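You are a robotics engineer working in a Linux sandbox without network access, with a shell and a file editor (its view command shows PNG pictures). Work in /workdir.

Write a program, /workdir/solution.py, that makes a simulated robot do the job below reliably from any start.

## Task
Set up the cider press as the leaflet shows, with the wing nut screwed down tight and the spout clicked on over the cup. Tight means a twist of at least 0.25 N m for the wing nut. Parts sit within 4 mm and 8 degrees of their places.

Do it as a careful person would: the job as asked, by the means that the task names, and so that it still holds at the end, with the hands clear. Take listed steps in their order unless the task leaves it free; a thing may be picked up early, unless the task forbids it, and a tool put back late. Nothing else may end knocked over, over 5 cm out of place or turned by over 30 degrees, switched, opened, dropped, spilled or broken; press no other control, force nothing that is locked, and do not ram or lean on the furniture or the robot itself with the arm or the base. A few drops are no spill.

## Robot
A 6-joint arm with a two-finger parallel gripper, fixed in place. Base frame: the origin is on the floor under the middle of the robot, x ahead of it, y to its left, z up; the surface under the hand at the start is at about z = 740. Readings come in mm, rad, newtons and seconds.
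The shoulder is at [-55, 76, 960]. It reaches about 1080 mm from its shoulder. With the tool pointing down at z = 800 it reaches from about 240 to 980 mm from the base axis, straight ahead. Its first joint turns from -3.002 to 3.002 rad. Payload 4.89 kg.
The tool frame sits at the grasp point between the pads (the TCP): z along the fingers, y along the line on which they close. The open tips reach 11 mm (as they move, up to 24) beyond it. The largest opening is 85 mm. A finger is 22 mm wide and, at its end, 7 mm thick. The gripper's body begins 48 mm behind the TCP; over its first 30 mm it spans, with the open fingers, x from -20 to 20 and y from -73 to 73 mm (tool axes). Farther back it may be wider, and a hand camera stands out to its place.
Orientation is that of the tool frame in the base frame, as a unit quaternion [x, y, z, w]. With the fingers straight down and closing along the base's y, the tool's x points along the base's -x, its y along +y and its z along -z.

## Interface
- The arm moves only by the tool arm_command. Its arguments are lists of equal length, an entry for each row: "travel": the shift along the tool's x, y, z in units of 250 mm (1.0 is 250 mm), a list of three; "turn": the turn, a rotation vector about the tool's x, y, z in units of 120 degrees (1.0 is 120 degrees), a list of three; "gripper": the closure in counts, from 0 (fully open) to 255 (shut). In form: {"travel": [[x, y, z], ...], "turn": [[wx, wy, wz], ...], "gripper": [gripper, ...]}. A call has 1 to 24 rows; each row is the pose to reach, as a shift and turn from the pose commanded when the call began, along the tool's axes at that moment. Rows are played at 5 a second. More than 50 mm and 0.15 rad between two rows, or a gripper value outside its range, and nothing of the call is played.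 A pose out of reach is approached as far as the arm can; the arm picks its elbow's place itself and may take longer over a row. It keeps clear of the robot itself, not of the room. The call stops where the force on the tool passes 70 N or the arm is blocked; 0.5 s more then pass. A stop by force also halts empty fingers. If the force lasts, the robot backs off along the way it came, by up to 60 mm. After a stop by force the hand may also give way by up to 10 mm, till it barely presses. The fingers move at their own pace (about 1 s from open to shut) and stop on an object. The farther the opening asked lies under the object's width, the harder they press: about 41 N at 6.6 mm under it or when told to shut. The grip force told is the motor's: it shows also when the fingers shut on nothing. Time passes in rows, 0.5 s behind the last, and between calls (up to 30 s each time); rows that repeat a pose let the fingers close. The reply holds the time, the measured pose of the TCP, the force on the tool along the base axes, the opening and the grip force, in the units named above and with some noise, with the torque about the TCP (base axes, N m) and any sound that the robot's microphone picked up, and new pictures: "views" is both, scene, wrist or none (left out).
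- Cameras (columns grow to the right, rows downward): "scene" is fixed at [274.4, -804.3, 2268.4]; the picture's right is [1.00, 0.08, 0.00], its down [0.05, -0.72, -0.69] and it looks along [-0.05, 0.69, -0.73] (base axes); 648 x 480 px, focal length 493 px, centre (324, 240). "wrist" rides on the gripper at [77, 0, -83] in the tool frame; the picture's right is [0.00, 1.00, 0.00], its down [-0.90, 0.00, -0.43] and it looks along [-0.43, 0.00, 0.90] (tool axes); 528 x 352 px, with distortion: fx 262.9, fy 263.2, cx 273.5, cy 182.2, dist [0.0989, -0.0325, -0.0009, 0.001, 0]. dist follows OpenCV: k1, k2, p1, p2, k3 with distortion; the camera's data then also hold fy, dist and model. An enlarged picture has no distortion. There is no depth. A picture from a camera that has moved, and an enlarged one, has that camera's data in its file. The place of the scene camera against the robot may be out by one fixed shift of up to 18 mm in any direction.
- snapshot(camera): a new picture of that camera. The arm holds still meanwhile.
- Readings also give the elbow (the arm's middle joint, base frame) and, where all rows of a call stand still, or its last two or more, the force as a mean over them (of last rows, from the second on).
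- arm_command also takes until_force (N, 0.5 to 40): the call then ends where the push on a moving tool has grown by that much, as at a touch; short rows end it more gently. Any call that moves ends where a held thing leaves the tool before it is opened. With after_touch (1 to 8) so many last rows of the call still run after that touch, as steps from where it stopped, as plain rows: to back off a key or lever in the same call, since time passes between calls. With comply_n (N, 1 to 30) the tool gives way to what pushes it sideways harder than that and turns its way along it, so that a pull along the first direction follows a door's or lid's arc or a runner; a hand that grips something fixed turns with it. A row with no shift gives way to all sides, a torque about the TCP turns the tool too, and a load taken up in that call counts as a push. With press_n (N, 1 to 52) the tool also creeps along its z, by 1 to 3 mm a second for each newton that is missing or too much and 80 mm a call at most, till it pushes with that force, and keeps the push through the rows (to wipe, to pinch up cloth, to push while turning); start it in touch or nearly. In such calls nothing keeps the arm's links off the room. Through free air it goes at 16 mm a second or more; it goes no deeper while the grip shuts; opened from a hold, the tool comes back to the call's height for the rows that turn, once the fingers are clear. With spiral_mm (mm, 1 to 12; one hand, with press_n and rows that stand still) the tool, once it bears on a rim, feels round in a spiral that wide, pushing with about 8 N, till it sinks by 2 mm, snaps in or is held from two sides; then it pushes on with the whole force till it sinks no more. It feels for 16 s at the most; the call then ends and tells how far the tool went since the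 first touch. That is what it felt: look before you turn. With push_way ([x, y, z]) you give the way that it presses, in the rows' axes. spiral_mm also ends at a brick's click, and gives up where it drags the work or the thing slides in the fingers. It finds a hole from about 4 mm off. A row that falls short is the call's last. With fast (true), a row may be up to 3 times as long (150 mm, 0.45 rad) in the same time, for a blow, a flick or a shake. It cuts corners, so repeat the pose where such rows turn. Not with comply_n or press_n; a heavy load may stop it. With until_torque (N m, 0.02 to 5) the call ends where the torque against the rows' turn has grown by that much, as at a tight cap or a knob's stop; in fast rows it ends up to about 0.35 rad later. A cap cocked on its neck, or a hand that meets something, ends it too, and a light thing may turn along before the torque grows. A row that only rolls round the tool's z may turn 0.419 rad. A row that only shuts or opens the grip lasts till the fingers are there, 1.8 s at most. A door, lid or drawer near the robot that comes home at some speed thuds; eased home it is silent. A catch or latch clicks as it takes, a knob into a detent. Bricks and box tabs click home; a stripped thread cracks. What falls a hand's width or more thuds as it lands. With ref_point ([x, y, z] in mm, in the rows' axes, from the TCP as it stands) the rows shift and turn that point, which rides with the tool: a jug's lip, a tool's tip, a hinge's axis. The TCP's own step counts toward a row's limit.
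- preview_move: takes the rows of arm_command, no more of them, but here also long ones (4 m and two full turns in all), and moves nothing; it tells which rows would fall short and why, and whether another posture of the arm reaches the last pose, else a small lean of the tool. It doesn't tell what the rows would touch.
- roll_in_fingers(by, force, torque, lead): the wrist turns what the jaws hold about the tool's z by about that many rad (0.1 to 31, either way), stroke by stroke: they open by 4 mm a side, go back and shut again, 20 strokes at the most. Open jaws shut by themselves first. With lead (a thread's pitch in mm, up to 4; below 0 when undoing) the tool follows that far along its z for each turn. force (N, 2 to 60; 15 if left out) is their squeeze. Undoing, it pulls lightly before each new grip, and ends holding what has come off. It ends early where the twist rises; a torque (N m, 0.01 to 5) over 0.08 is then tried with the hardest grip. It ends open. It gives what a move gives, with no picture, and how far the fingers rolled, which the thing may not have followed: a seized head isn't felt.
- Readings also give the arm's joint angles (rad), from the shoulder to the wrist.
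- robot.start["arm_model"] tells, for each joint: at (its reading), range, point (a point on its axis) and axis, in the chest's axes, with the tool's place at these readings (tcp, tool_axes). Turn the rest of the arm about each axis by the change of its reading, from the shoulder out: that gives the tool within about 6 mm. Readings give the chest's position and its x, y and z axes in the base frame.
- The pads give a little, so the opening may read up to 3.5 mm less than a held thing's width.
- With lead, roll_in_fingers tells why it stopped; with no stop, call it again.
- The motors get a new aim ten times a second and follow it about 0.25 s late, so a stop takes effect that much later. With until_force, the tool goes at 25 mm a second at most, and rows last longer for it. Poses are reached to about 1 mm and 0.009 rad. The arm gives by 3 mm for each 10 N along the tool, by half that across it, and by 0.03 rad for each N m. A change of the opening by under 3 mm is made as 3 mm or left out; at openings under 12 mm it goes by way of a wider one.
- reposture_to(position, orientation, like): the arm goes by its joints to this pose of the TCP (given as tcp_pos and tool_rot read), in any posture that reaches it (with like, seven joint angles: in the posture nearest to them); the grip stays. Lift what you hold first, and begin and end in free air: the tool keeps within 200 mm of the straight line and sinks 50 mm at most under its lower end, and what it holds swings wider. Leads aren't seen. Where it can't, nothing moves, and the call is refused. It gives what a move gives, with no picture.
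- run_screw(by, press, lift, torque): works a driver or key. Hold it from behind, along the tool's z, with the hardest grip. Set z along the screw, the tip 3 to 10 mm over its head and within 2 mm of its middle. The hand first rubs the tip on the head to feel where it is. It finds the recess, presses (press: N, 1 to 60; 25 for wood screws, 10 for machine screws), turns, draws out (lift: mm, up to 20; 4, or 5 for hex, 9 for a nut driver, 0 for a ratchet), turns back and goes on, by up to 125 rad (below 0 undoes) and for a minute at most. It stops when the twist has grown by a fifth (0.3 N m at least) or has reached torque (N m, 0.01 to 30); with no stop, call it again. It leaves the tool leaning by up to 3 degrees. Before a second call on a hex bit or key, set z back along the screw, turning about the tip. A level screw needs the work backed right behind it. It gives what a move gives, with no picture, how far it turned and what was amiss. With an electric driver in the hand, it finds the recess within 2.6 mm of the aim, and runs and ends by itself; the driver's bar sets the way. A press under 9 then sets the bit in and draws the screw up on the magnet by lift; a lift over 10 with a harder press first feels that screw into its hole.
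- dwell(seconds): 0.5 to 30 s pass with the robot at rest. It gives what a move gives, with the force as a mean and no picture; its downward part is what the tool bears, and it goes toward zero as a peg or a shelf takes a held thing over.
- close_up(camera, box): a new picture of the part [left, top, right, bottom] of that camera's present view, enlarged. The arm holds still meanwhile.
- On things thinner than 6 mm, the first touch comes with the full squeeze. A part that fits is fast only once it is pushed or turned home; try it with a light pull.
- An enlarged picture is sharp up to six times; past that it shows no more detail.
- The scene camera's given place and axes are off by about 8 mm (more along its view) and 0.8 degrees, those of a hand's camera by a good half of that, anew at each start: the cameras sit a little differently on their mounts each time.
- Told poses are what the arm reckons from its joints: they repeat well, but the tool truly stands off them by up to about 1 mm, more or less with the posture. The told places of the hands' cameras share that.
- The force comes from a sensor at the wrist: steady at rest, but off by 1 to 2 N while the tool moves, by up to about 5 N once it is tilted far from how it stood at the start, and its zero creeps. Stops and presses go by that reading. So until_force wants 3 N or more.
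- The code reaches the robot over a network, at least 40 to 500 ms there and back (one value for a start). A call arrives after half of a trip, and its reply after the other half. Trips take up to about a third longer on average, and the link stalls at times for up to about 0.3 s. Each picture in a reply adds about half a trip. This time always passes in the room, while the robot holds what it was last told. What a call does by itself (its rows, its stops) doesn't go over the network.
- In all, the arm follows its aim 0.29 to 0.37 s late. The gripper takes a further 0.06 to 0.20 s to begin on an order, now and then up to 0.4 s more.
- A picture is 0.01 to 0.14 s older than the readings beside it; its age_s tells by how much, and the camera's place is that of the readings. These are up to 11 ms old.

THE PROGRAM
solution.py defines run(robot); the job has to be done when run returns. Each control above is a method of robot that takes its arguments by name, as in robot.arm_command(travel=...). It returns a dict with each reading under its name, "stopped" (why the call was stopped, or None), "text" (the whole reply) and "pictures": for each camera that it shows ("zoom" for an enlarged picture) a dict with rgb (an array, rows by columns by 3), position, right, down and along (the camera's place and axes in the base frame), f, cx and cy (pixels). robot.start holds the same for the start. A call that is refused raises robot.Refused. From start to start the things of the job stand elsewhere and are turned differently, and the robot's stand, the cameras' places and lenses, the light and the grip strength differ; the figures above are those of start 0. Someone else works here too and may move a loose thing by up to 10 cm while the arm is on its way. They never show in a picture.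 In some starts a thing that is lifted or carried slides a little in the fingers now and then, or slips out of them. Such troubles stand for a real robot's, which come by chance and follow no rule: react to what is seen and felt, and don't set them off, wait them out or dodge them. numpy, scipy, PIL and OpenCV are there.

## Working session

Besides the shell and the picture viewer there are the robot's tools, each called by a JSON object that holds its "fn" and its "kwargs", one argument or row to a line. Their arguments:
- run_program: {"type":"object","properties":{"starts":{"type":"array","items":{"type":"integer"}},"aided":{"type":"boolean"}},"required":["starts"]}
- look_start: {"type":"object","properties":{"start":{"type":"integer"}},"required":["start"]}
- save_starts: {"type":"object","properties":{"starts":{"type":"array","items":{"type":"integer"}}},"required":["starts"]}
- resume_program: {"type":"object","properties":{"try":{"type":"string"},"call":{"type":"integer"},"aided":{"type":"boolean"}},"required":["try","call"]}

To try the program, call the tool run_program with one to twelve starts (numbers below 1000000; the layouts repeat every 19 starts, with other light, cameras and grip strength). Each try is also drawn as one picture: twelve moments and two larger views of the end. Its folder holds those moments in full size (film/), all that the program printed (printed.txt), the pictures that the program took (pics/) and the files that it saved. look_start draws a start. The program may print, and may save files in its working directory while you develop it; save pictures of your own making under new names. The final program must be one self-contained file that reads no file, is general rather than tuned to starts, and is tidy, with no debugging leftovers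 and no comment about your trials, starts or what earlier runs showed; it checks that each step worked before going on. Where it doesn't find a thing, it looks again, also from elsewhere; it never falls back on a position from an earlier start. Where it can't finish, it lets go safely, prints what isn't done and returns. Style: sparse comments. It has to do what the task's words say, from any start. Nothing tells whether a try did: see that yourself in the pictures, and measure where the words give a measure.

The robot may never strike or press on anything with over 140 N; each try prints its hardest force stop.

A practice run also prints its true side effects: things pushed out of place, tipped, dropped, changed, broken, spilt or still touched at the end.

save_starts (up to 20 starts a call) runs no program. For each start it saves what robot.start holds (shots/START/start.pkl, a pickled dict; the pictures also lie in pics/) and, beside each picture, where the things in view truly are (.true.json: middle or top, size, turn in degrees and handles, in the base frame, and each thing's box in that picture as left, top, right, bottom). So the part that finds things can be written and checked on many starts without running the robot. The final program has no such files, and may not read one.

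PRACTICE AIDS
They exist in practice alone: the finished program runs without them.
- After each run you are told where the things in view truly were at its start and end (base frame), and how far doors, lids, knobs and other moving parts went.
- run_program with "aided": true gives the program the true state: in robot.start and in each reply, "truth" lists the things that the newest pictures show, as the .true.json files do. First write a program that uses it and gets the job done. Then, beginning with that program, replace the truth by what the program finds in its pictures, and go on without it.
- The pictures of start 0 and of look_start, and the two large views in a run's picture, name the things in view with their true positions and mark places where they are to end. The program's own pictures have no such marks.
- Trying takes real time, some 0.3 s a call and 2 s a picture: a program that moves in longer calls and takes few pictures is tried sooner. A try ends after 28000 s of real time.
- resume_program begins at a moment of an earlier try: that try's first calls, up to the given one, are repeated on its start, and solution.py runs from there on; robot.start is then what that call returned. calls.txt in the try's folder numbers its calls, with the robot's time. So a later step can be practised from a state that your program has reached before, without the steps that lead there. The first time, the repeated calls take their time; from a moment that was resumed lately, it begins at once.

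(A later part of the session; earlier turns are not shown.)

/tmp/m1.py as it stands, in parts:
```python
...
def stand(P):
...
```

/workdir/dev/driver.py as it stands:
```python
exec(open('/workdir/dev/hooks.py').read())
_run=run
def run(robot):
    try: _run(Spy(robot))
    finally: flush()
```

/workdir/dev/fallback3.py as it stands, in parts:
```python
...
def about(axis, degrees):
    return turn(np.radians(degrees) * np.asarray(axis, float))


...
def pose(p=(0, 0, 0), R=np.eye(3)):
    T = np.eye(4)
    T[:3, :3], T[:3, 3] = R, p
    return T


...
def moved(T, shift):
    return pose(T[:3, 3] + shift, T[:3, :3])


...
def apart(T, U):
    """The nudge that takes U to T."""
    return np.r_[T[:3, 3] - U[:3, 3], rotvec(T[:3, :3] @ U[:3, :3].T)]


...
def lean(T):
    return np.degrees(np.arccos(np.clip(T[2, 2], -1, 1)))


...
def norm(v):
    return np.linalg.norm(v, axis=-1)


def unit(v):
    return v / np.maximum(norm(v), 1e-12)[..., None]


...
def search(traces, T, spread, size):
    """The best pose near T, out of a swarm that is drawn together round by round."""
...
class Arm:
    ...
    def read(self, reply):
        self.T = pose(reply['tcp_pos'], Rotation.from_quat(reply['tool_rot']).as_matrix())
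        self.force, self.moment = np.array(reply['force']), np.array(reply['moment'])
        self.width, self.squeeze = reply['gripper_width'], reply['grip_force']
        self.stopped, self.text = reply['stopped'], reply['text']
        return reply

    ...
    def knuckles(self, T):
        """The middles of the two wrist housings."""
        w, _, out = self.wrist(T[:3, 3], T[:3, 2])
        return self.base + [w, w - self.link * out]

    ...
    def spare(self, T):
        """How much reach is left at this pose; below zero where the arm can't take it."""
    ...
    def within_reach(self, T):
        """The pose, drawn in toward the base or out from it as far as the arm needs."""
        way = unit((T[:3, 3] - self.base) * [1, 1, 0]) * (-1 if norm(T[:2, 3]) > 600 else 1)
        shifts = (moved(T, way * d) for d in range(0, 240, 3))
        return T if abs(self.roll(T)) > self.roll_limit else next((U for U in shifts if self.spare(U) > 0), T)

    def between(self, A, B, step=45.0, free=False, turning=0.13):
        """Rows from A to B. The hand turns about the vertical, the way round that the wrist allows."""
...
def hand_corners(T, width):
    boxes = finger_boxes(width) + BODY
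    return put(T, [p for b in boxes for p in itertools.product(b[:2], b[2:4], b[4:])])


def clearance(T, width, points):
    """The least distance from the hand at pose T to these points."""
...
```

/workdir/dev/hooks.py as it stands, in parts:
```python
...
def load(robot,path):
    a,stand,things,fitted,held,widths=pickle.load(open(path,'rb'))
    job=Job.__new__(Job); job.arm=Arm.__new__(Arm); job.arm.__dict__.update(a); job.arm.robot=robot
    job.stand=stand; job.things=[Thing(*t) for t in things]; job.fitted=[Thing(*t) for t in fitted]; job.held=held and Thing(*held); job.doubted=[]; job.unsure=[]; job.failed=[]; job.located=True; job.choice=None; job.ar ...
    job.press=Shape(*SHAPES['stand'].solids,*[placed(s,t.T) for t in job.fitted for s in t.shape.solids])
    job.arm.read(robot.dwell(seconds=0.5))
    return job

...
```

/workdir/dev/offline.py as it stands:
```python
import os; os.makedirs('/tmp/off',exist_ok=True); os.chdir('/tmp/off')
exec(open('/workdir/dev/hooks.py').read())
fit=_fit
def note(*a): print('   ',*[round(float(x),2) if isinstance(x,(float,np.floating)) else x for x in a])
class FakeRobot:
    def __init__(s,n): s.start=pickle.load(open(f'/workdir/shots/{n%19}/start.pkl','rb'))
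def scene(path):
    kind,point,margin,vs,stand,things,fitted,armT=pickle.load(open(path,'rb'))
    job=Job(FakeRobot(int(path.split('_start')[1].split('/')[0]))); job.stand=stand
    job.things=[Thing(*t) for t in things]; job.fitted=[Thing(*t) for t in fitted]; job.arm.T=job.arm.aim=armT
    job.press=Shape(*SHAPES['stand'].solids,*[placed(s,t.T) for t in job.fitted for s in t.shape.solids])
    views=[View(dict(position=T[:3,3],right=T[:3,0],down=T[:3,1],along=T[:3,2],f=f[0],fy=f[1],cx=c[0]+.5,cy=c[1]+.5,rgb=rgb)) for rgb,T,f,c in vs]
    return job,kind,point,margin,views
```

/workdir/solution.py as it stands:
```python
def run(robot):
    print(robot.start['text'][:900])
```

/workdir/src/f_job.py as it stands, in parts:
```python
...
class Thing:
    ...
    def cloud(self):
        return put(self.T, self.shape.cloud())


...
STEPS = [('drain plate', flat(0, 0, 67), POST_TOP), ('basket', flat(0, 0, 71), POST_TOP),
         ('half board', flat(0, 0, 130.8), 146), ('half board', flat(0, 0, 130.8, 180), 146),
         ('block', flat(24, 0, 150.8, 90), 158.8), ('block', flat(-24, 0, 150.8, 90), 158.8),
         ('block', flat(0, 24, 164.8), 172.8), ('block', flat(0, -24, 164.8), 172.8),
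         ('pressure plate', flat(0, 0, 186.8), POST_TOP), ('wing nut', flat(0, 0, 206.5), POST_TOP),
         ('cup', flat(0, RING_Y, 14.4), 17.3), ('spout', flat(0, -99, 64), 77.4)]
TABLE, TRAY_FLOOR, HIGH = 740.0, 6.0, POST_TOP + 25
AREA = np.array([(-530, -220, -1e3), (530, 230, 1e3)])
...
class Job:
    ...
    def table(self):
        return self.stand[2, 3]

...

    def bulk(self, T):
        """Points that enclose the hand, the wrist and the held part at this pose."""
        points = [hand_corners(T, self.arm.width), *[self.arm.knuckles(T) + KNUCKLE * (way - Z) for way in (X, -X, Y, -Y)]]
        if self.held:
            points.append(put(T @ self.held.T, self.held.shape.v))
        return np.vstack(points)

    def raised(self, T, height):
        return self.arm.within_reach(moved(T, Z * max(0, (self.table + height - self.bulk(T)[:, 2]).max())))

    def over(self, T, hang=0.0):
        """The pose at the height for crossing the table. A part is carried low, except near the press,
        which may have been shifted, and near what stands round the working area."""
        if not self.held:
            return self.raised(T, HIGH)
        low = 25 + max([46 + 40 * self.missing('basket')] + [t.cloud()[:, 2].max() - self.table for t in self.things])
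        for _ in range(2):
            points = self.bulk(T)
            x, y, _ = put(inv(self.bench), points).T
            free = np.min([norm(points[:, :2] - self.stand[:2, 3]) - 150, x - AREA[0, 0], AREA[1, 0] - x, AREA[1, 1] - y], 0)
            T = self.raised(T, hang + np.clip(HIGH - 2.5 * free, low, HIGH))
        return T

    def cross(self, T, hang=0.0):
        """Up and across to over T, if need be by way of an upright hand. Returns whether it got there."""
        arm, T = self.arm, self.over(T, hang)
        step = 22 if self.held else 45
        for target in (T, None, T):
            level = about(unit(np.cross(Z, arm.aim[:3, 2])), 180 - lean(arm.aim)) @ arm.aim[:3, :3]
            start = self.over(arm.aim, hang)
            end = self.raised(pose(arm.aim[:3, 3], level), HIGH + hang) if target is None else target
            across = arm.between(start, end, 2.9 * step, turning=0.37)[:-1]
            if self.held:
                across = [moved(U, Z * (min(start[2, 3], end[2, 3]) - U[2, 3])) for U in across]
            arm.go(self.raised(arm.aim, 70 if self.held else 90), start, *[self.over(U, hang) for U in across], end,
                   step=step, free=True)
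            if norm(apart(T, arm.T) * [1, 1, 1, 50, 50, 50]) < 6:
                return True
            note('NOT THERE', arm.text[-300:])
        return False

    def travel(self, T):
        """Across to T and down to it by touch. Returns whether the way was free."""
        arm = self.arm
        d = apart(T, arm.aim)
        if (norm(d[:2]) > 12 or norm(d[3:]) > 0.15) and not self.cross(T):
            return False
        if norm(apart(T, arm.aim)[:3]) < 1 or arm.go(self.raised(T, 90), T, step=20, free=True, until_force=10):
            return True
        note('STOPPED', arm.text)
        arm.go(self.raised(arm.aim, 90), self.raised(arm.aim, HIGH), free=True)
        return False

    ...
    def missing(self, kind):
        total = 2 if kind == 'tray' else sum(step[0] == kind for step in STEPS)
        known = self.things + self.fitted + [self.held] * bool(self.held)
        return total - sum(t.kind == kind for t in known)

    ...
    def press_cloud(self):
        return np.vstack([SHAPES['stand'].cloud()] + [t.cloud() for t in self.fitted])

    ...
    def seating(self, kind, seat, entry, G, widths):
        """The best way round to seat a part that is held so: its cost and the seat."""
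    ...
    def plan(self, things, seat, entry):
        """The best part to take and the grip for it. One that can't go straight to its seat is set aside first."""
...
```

```bash
cd /workdir; cat dev/slips.py; python3 dev/slips.py 26 | cut -c1-170 | tail -120
```

```text
import glob,re,sys,numpy as np
rows=[]
for f in sorted(glob.glob('/workdir/runs/0*/notes.txt')):
    r=f.split('/')[-2]
    if int(r[:3])<int(sys.argv[1]): continue
    L=open(f).read().split('\n')
    for i,l in enumerate(L):
        m=re.search(r'\] (SLIP|slip) ([a-z ]+?) \[(.*?)\]',l)
        if not m: continue
        p=np.array(m[3].split(),float); res=None
        for k in L[i+1:]:
            e=re.search(r'EXAMINED '+m[2]+r' \[(.*?)\] (\d+) ([\d.]+)',k)
            if e and float(e[3])>0.45: res=(np.array(e[1].split(),float),int(e[2])); break
            if re.search(r'\] (gripped|seated) ',k): break
        rows.append((p[2],m[2],r,p,res))
for z,k,r,p,res in sorted(rows,key=lambda r:r[0]):
    print(r[:3],r[9:],k,p.astype(int).tolist(),'->',res and (int(np.linalg.norm((res[0]-p)[:2])),res[1]))
028 41 half board [206, 49, 40] -> (8, 2)
032 58 pressure plate [338, -46, 41] -> (17, 179)
033 55 block [295, -200, 46] -> (0, 0)
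033 61 block [110, -109, 49] -> (7, 88)
030 43 block [163, -89, 52] -> (0, 0)
031 61 pressure plate [376, -43, 56] -> None
030 48 block [307, -88, 57] -> (1, 1)
033 66 block [163, -88, 57] -> (14, 0)
034 79 block [211, -88, 57] -> (0, 1)
028 36 block [211, -90, 58] -> (5, 0)
033 63 block [212, -88, 58] -> (3, 2)
033 70 spout [-342, -87, 58] -> (11, 1)
034 64 block [259, -89, 58] -> (4, 2)
030 48 half board [343, 48, 60] -> (10, 1)
031 55 wing nut [381, -124, 60] -> None
033 70 half board [343, 47, 60] -> (7, 0)
036 3 half board [204, 60, 61] -> (8, 1)
035 79 cup [-535, 174, 64] -> (26, 0)
033 69 half board [212, 43, 65] -> (22, 1)
028 31 cup [-256, 61, 66] -> (7, 0)
036 3 basket [-331, 11, 83] -> (16, 0)
033 63 basket [-330, 10, 84] -> (11, 0)
028 35 drain plate [-205, -101, 109] -> (1, 0)
030 46 half board [342, 46, 111] -> (12, 1)
034 72 block [216, -116, 114] -> (23, 1)
028 36 half board [269, -17, 117] -> (65, 0)
031 63 drain plate [-204, -102, 130] -> None
026 19 spout [-318, -151, 131] -> (1, 2)
026 19 half board [344, 48, 133] -> (109, 1)
033 70 pressure plate [375, -46, 135] -> (2, 0)
034 77 block [192, -115, 148] -> (82, 74)
034 63 spout [0, -102, 151] -> None
036 3 half board [201, 42, 153] -> (18, 1)
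034 73 pressure plate [226, -28, 155] -> (23, 0)
033 66 block [307, -90, 157] -> (7, 1)
034 72 basket [-276, 9, 158] -> (82, 24)
033 55 pressure plate [375, -42, 162] -> (0, 1)
028 31 block [292, -17, 168] -> (1, 0)
039 83 drain plate [-202, -151, 175] -> (22, 1)
028 33 basket [-335, -7, 176] -> (98, 21)
033 69 wing nut [375, -137, 182] -> (28, 91)
033 64 block [162, -90, 184] -> (125, 1)
031 64 half board [301, 11, 185] -> None
033 69 block [216, -94, 194] -> (114, 1)
034 64 block [155, -127, 208] -> (24, 6)
028 31 wing nut [375, -136, 220] -> (120, 0)
028 37 pressure plate [254, -44, 258] -> (37, 1)
030 48 basket [-330, 10, 258] -> (112, 19)
034 64 pressure plate [3, -1, 258] -> None
036 1 drain plate [-33, -13, 258] -> (33, 165)
036 2 pressure plate [220, -26, 258] -> (37, 1)
036 3 pressure plate [55, -10, 258] -> (156, 1)
036 5 pressure plate [39, -7, 258] -> (139, 179)
033 61 block [104, -75, 259] -> (33, 89)
033 63 pressure plate [255, -29, 259] -> (41, 1)
036 2 block [98, -20, 259] -> (134, 89)
036 5 block [33, -2, 259] -> None
036 5 block [49, 3, 259] -> (211, 91)
026 19 spout [-280, -146, 260] -> (38, 3)
028 32 spout [-235, -41, 260] -> (23, 2)
030 39 block [77, -16, 260] -> (28, 3)
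036 5 block [19, -20, 260] -> None
036 5 block [31, -46, 260] -> (93, 90)
026 19 half board [293, 143, 261] -> (6, 0)
028 37 spout [-116, -97, 261] -> (123, 128)
031 65 spout [-195, -98, 261] -> None
033 55 spout [-294, -99, 261] -> (36, 1)
033 61 spout [-123, -106, 261] -> (74, 2)
033 63 spout [-295, -139, 261] -> None
036 2 spout [-86, -98, 261] -> (12, 33)
036 5 half board [44, 33, 262] -> (27, 49)
036 5 wing nut [85, -13, 262] -> (173, 0)
039 83 half board [129, -41, 262] -> (24, 0)
026 19 half board [295, 135, 263] -> (2, 0)
033 69 wing nut [359, -129, 280] -> None
034 79 basket [-155, 5, 286] -> (36, 54)
036 0 basket [-71, 3, 286] -> None
036 3 basket [-315, 11, 286] -> (177, 17)
036 4 basket [-91, -3, 286] -> (97, 99)
```

```bash
cd /workdir; python3 - <<'E'
import glob,re,numpy as np
for f in sorted(glob.glob('runs/0*/notes.txt')):
    L=open(f).read().split('\n'); first=None; n=0
    for l in L:
        if 'CHECKPOINT s' in l and 'slip' not in l: n+=1
        m=re.search(r'spot stand \[(.*?)\] ([-\d.]+) ([\d.]+)',l)
        if m and float(m[3])>0.42:
            p=np.array(m[1].split(),float)
            if first is not None and np.linalg.norm((p-first)[:2])>20:
                d=p-first; print(f[5:-10],'fitted',n,'dx,dy',round((d[0]-d[1])/2**.5),round((d[0]+d[1])/2**.5),m[2],l[:12])
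            first=p
E
grep -h 'DROP . cup' runs/*/notes.txt | head; grep -l 'DROP . cup' runs/*/notes.txt
```

```text
028_start32 fitted 0 dx,dy -12 -77 -45.75 [20 p9] spot
030_start53 fitted 0 dx,dy -25 -73 -42.65 [20 p9] spot
033_start60 fitted 0 dx,dy 26 -80 -46.64 [20 p9] spot
033_start65 fitted 0 dx,dy 17 59 -44.86 [20 p9] spot
036_start1 fitted 0 dx,dy -32 -48 -45.7 [21 p9] spot
039_start83 fitted 0 dx,dy 24 66 -45.89 [21 p9] spot
[891 p201] DROP B cup [-82. -54. 268.]
runs/023_start12/notes.txt
```

```bash
cd /workdir; cp -r src dev/src_v3; python3 - <<'E'
p='src/f_job.py'; s=open(p).read()
a=s.index("    def bulk(self, T):"); b=s.index("    def travel(self, T):")
new='''    def bulk(self, T):
        """Points that enclose the hand, the wrist and the held part at this pose."""
        ways = np.array([X, -X, Y, -Y])
        points = [hand_corners(T, self.arm.width), put(T, 58 * ways - 150 * Z)]
        points += [knuckle + KNUCKLE * (ways - Z) for knuckle in self.arm.knuckles(T)]
        if self.held:
            points.append(put(T @ self.held.T, self.held.shape.v))
        return np.vstack(points)

    def raised(self, T, height):
        return self.arm.within_reach(moved(T, Z * max(0, (self.table + height - self.bulk(T)[:, 2]).max())))

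    def over(self, T, hang=0.0):
        """The pose at the height for crossing the table. A part is carried low, except near the press,
        which may have been shifted between the trays, and near what stands round the working area."""
        if not self.held:
            return self.raised(T, HIGH)
        low = 25 + max([46 + 40 * self.missing('basket')] + [t.cloud()[:, 2].max() - self.table for t in self.things])
        for _ in range(2):
            points = self.bulk(T)
            (x, y, _), (u, v, _) = put(inv(self.bench), points).T, put(inv(self.stand), points).T
            free = np.min([np.hypot(u, np.maximum(0, np.abs(v) - 100)) - 90, x - AREA[0, 0], AREA[1, 0] - x, AREA[1, 1] - y], 0)
            T = self.raised(T, hang + np.clip(HIGH - 2.5 * free, low, HIGH))
        return T

    def route(self, start, end):
        """Level poses from start to end. A part is taken well in from the table's front edge before it is raised."""
        if not self.held:
            return self.arm.between(start, end, 130, turning=0.37)[:-1]
        front = -put(inv(self.stand) @ start @ self.held.T, self.held.shape.middle)[1]
        inward = moved(start, front * self.stand[:3, 1])
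        stops = [start] + [inward] * int(front > 20 and end[2, 3] > start[2, 3] + 40 and self.arm.spare(inward) > 0) + [end]
        poses = [T for A, B in zip(stops, stops[1:]) for T in self.arm.between(A, B, 42, turning=0.25)]
        return [moved(T, Z * (min(start[2, 3], end[2, 3]) - T[2, 3])) for T in poses[:-1]]

    def cross(self, T, hang=0.0):
        """Up and across to over T, if need be by way of an upright hand. Returns whether it got there."""
        arm, T = self.arm, self.over(T, hang)
        for target in (T, None, T):
            level = about(unit(np.cross(Z, arm.aim[:3, 2])), 180 - lean(arm.aim)) @ arm.aim[:3, :3]
            start = self.over(arm.aim, hang)
            end = self.raised(pose(arm.aim[:3, 3], level), HIGH + hang) if target is None else target
            across = [self.over(U, hang) for U in self.route(start, end)]
            arm.go(self.raised(arm.aim, 70 if self.held else 90), start, *across, end, step=22 if self.held else 45, free=True)
            if norm(apart(T, arm.T) * [1, 1, 1, 50, 50, 50]) < 6:
                return True
            note('NOT THERE', arm.text[-300:])
        return False

'''
s=s[:a]+new+s[b:]
open(p,'w').write(s)
E
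cat > /tmp/t2.py <<'E'
exec(open('/workdir/dev/offline.py').read())
def note(*a): pass
import sys
run_=sys.argv[1]
class R(FakeRobot):
    def dwell(s,seconds): return s.start
for k in map(int,sys.argv[2:]):
    job=load(R(int(run_.split('start')[1])),f'/workdir/runs/{run_}/s{k}.pkl'); arm=job.arm
    kind,seat,entry=STEPS[k]
    c=job.plan([t for t in job.things if t.kind==kind],seat,entry)
    job.things.remove(c.thing); job.held=Thing(kind,inv(c.G)); arm.width=c.width
    seat=job.seating(kind,seat,entry,c.G,(c.opening,c.width))[1]
    arm.aim=arm.T=moved(c.thing.T@c.G,40*Z)
    rows=[]
    def play(poses,**k): rows.extend(poses); arm.aim=arm.T=poses[-1]; return True
    arm.play=play
    job.cross(moved(job.stand@seat@c.G,(entry-seat[2,3]+14)*Z))
    pts=put(job.stand,job.press_cloud())[::3]
    def gap(T,sh):
        P=pts+job.stand[:3,:3]@sh
        from scipy.spatial import cKDTree
        return min(clearance(T,c.width,P),cKDTree(P).query(put(T@job.held.T,job.held.shape.cloud())[::9])[0].min(),min(norm(P-q).min()-KNUCKLE for q in arm.knuckles(T)))
    print(kind,len(rows),'gap',[round(min(gap(T,np.array(sh)) for T in rows)) for sh in ((0,0,0),(35,0,0),(-35,0,0),(30,-90,0),(-30,-90,0),(30,90,0),(-30,90,0))])
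    print('   ',[tuple(put(inv(job.stand)@T@job.held.T,job.held.shape.middle).astype(int).tolist()) for T in rows[::4]])
E
python3 /tmp/t2.py 034_start72 1 2 3 4 5 6 7 8 9 10 11
```

```text
basket 26 gap [20, 20, 20, 20, 20, 20, 20]
    [(-330, 12, 103), (-293, 10, 108), (-232, 8, 143), (-191, 7, 218), (-146, 5, 285), (-73, 2, 285), (0, 0, 285)]
half board 22 gap [20, 20, 20, 20, 20, 20, 20]
    [(206, 47, 80), (191, 45, 138), (161, 43, 212), (118, 39, 262), (59, 35, 262), (0, 30, 262)]
half board 33 gap [20, 20, 20, 20, 20, 20, 20]
    [(342, 47, 80), (320, 35, 85), (273, 13, 85), (219, -5, 94), (177, -17, 159), (139, -24, 236), (91, -29, 262), (37, -31, 262), (0, -30, 262)]
block 23 gap [20, 20, 20, 9, 20, 20, 20]
    [(162, -89, 76), (162, -89, 146), (162, -38, 181), (146, 0, 197), (103, 0, 246), (36, 0, 259)]
block 30 gap [20, 20, 20, 20, 20, 20, 20]
    [(210, -89, 76), (210, -59, 82), (210, 0, 82), (170, 0, 155), (125, 0, 214), (93, 0, 259), (34, 0, 259), (-24, 0, 259)]
block 28 gap [20, 20, 20, 20, 20, 20, 20]
    [(210, -89, 77), (210, -59, 82), (210, 0, 82), (160, 0, 153), (128, 2, 226), (83, 7, 259), (26, 18, 259)]
block 29 gap [20, 20, 20, 20, 20, 20, 20]
    [(254, -124, 76), (254, -82, 82), (254, 0, 82), (177, -13, 103), (148, -16, 187), (110, -19, 249), (47, -22, 259), (0, -23, 259)]
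pressure plate 31 gap [20, 20, 20, 20, 20, 20, 20]
    [(378, -23, 75), (378, 0, 81), (302, 0, 81), (227, 0, 81), (179, 0, 137), (140, 0, 214), (92, 0, 258), (16, 0, 258)]
wing nut 47 gap [20, 20, 20, 20, 20, 20, 20]
    [(442, -188, 75), (442, -188, 145), (442, -113, 145), (442, -37, 145), (413, 0, 145), (354, 0, 145), (295, 0, 145), (236, 0, 145), (177, 0, 173), (132, 0, 238), (73, 0, 262), (14, 0, 262)]
cup 23 gap [20, 20, 20, 13, 13, 20, 20]
    [(-184, 30, 85), (-178, 25, 133), (-148, 0, 206), (-110, -31, 262), (-62, -71, 268), (-9, -115, 268)]
spout 40 gap [20, 20, 20, 15, 14, 20, 20]
    [(-392, -140, 78), (-392, -105, 82), (-392, -35, 82), (-356, -9, 82), (-285, -27, 82), (-213, -44, 82), (-178, -53, 139), (-142, -62, 197), (-106, -71, 256), (-35, -89, 260)]
```

```bash
cd /workdir; python3 - <<'E'
import cv2,numpy as np,glob
l=[]
for n in (0,3,7,11,14,17):
    im=cv2.imread(glob.glob(f'shots/{n}/pics/*scene.png')[0]); im=(255*(im/255.)**0.7).astype(np.uint8)
    l.append(cv2.resize(im[100:480,228:648],None,fx=1.15,fy=1.15))
cv2.imwrite('/tmp/s.jpg',np.vstack([np.hstack(l[:3]),np.hstack(l[3:])]))
E
```

```text
(no output)
```

View /tmp/s.jpg

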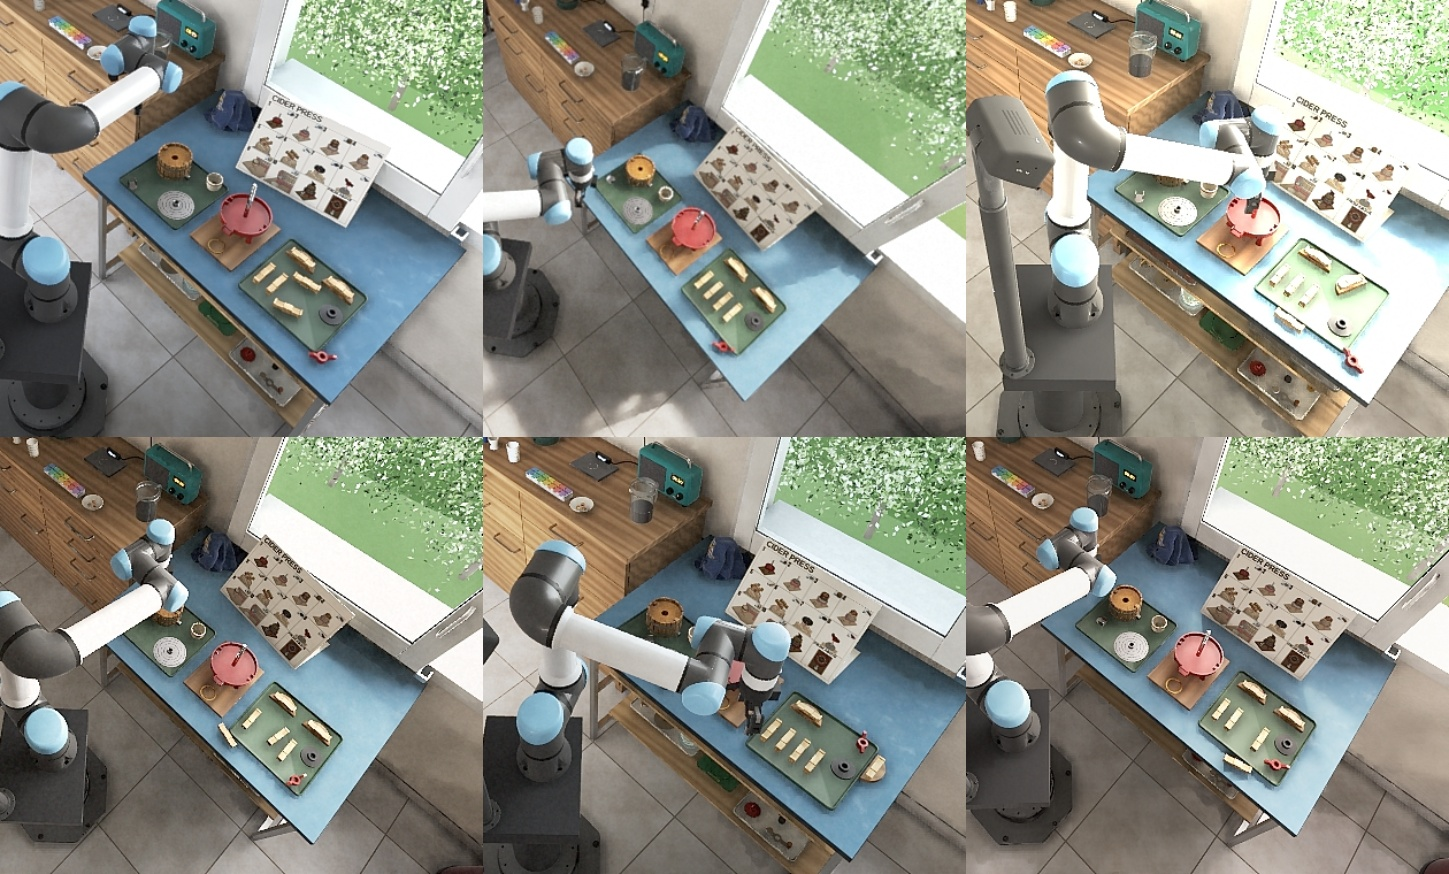

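```bash
cd /workdir; python3 - <<'E'
p='src/f_job.py'; s=open(p).read()
s=s.replace("""- 90, x - AREA[0, 0], AREA[1, 0] - x, AREA[1, 1] - y], 0)""","""- 90, x - AREA[0, 0], AREA[1, 1] - y], 0)""")
s=s.replace("which may have been shifted between the trays, and near what stands round the working area.","which may have been shifted between the trays, and near what stands behind and left of them.")
open(p,'w').write(s)
E
for r in 034_start73 034_start76 034_start79; do python3 /tmp/t2.py $r 1 2 4 7 8 9 10 11 | grep gap; done; cp dev/driver.py solution.py
cat > dev/judge.py <<'E'
"""Reads the run_program text pasted on stdin"""
E
rm dev/judge.py
```

```text
basket 26 gap [20, 20, 20, 20, 20, 20, 20]
half board 22 gap [20, 20, 20, 20, 20, 20, 20]
block 27 gap [20, 20, 20, 20, 20, 20, 20]
block 28 gap [20, 20, 20, 20, 20, 20, 20]
pressure plate 33 gap [20, 20, 20, 20, 20, 20, 20]
wing nut 36 gap [20, 20, 20, 20, 20, 20, 20]
cup 22 gap [20, 20, 20, 13, 13, 20, 20]
spout 36 gap [20, 20, 20, 15, 14, 20, 20]
basket 26 gap [20, 20, 20, 20, 20, 20, 20]
half board 22 gap [20, 20, 20, 20, 20, 20, 20]
block 35 gap [20, 20, 20, 20, 20, 20, 20]
block 33 gap [20, 20, 20, 20, 20, 20, 20]
pressure plate 31 gap [20, 20, 20, 20, 20, 20, 20]
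wing nut 43 gap [20, 20, 20, 20, 20, 20, 20]
cup 25 gap [20, 20, 17, 13, 14, 20, 20]
spout 37 gap [20, 20, 20, 16, 14, 20, 20]
basket 26 gap [20, 20, 20, 20, 20, 20, 20]
half board 27 gap [20, 20, 20, 20, 20, 20, 20]
block 35 gap [20, 0, 20, 12, 20, 20, 20]
block 52 gap [20, 20, 20, 20, 20, 20, 20]
pressure plate 30 gap [20, 20, 20, 20, 20, 20, 20]
wing nut 32 gap [20, 20, 20, 20, 20, 20, 20]
cup 23 gap [20, 20, 20, 13, 13, 20, 20]Traceback (most recent call last):
  File "/tmp/t2.py", line 8, in <module>
    job=load(R(int(run_.split('start')[1])),f'/workdir/runs/{run_}/s{k}.pkl'); arm=job.arm
  File "<string>", line 43, in load
FileNotFoundError: [Errno 2] No such file or directory: '/workdir/runs/034_start79/s11.pkl'
```

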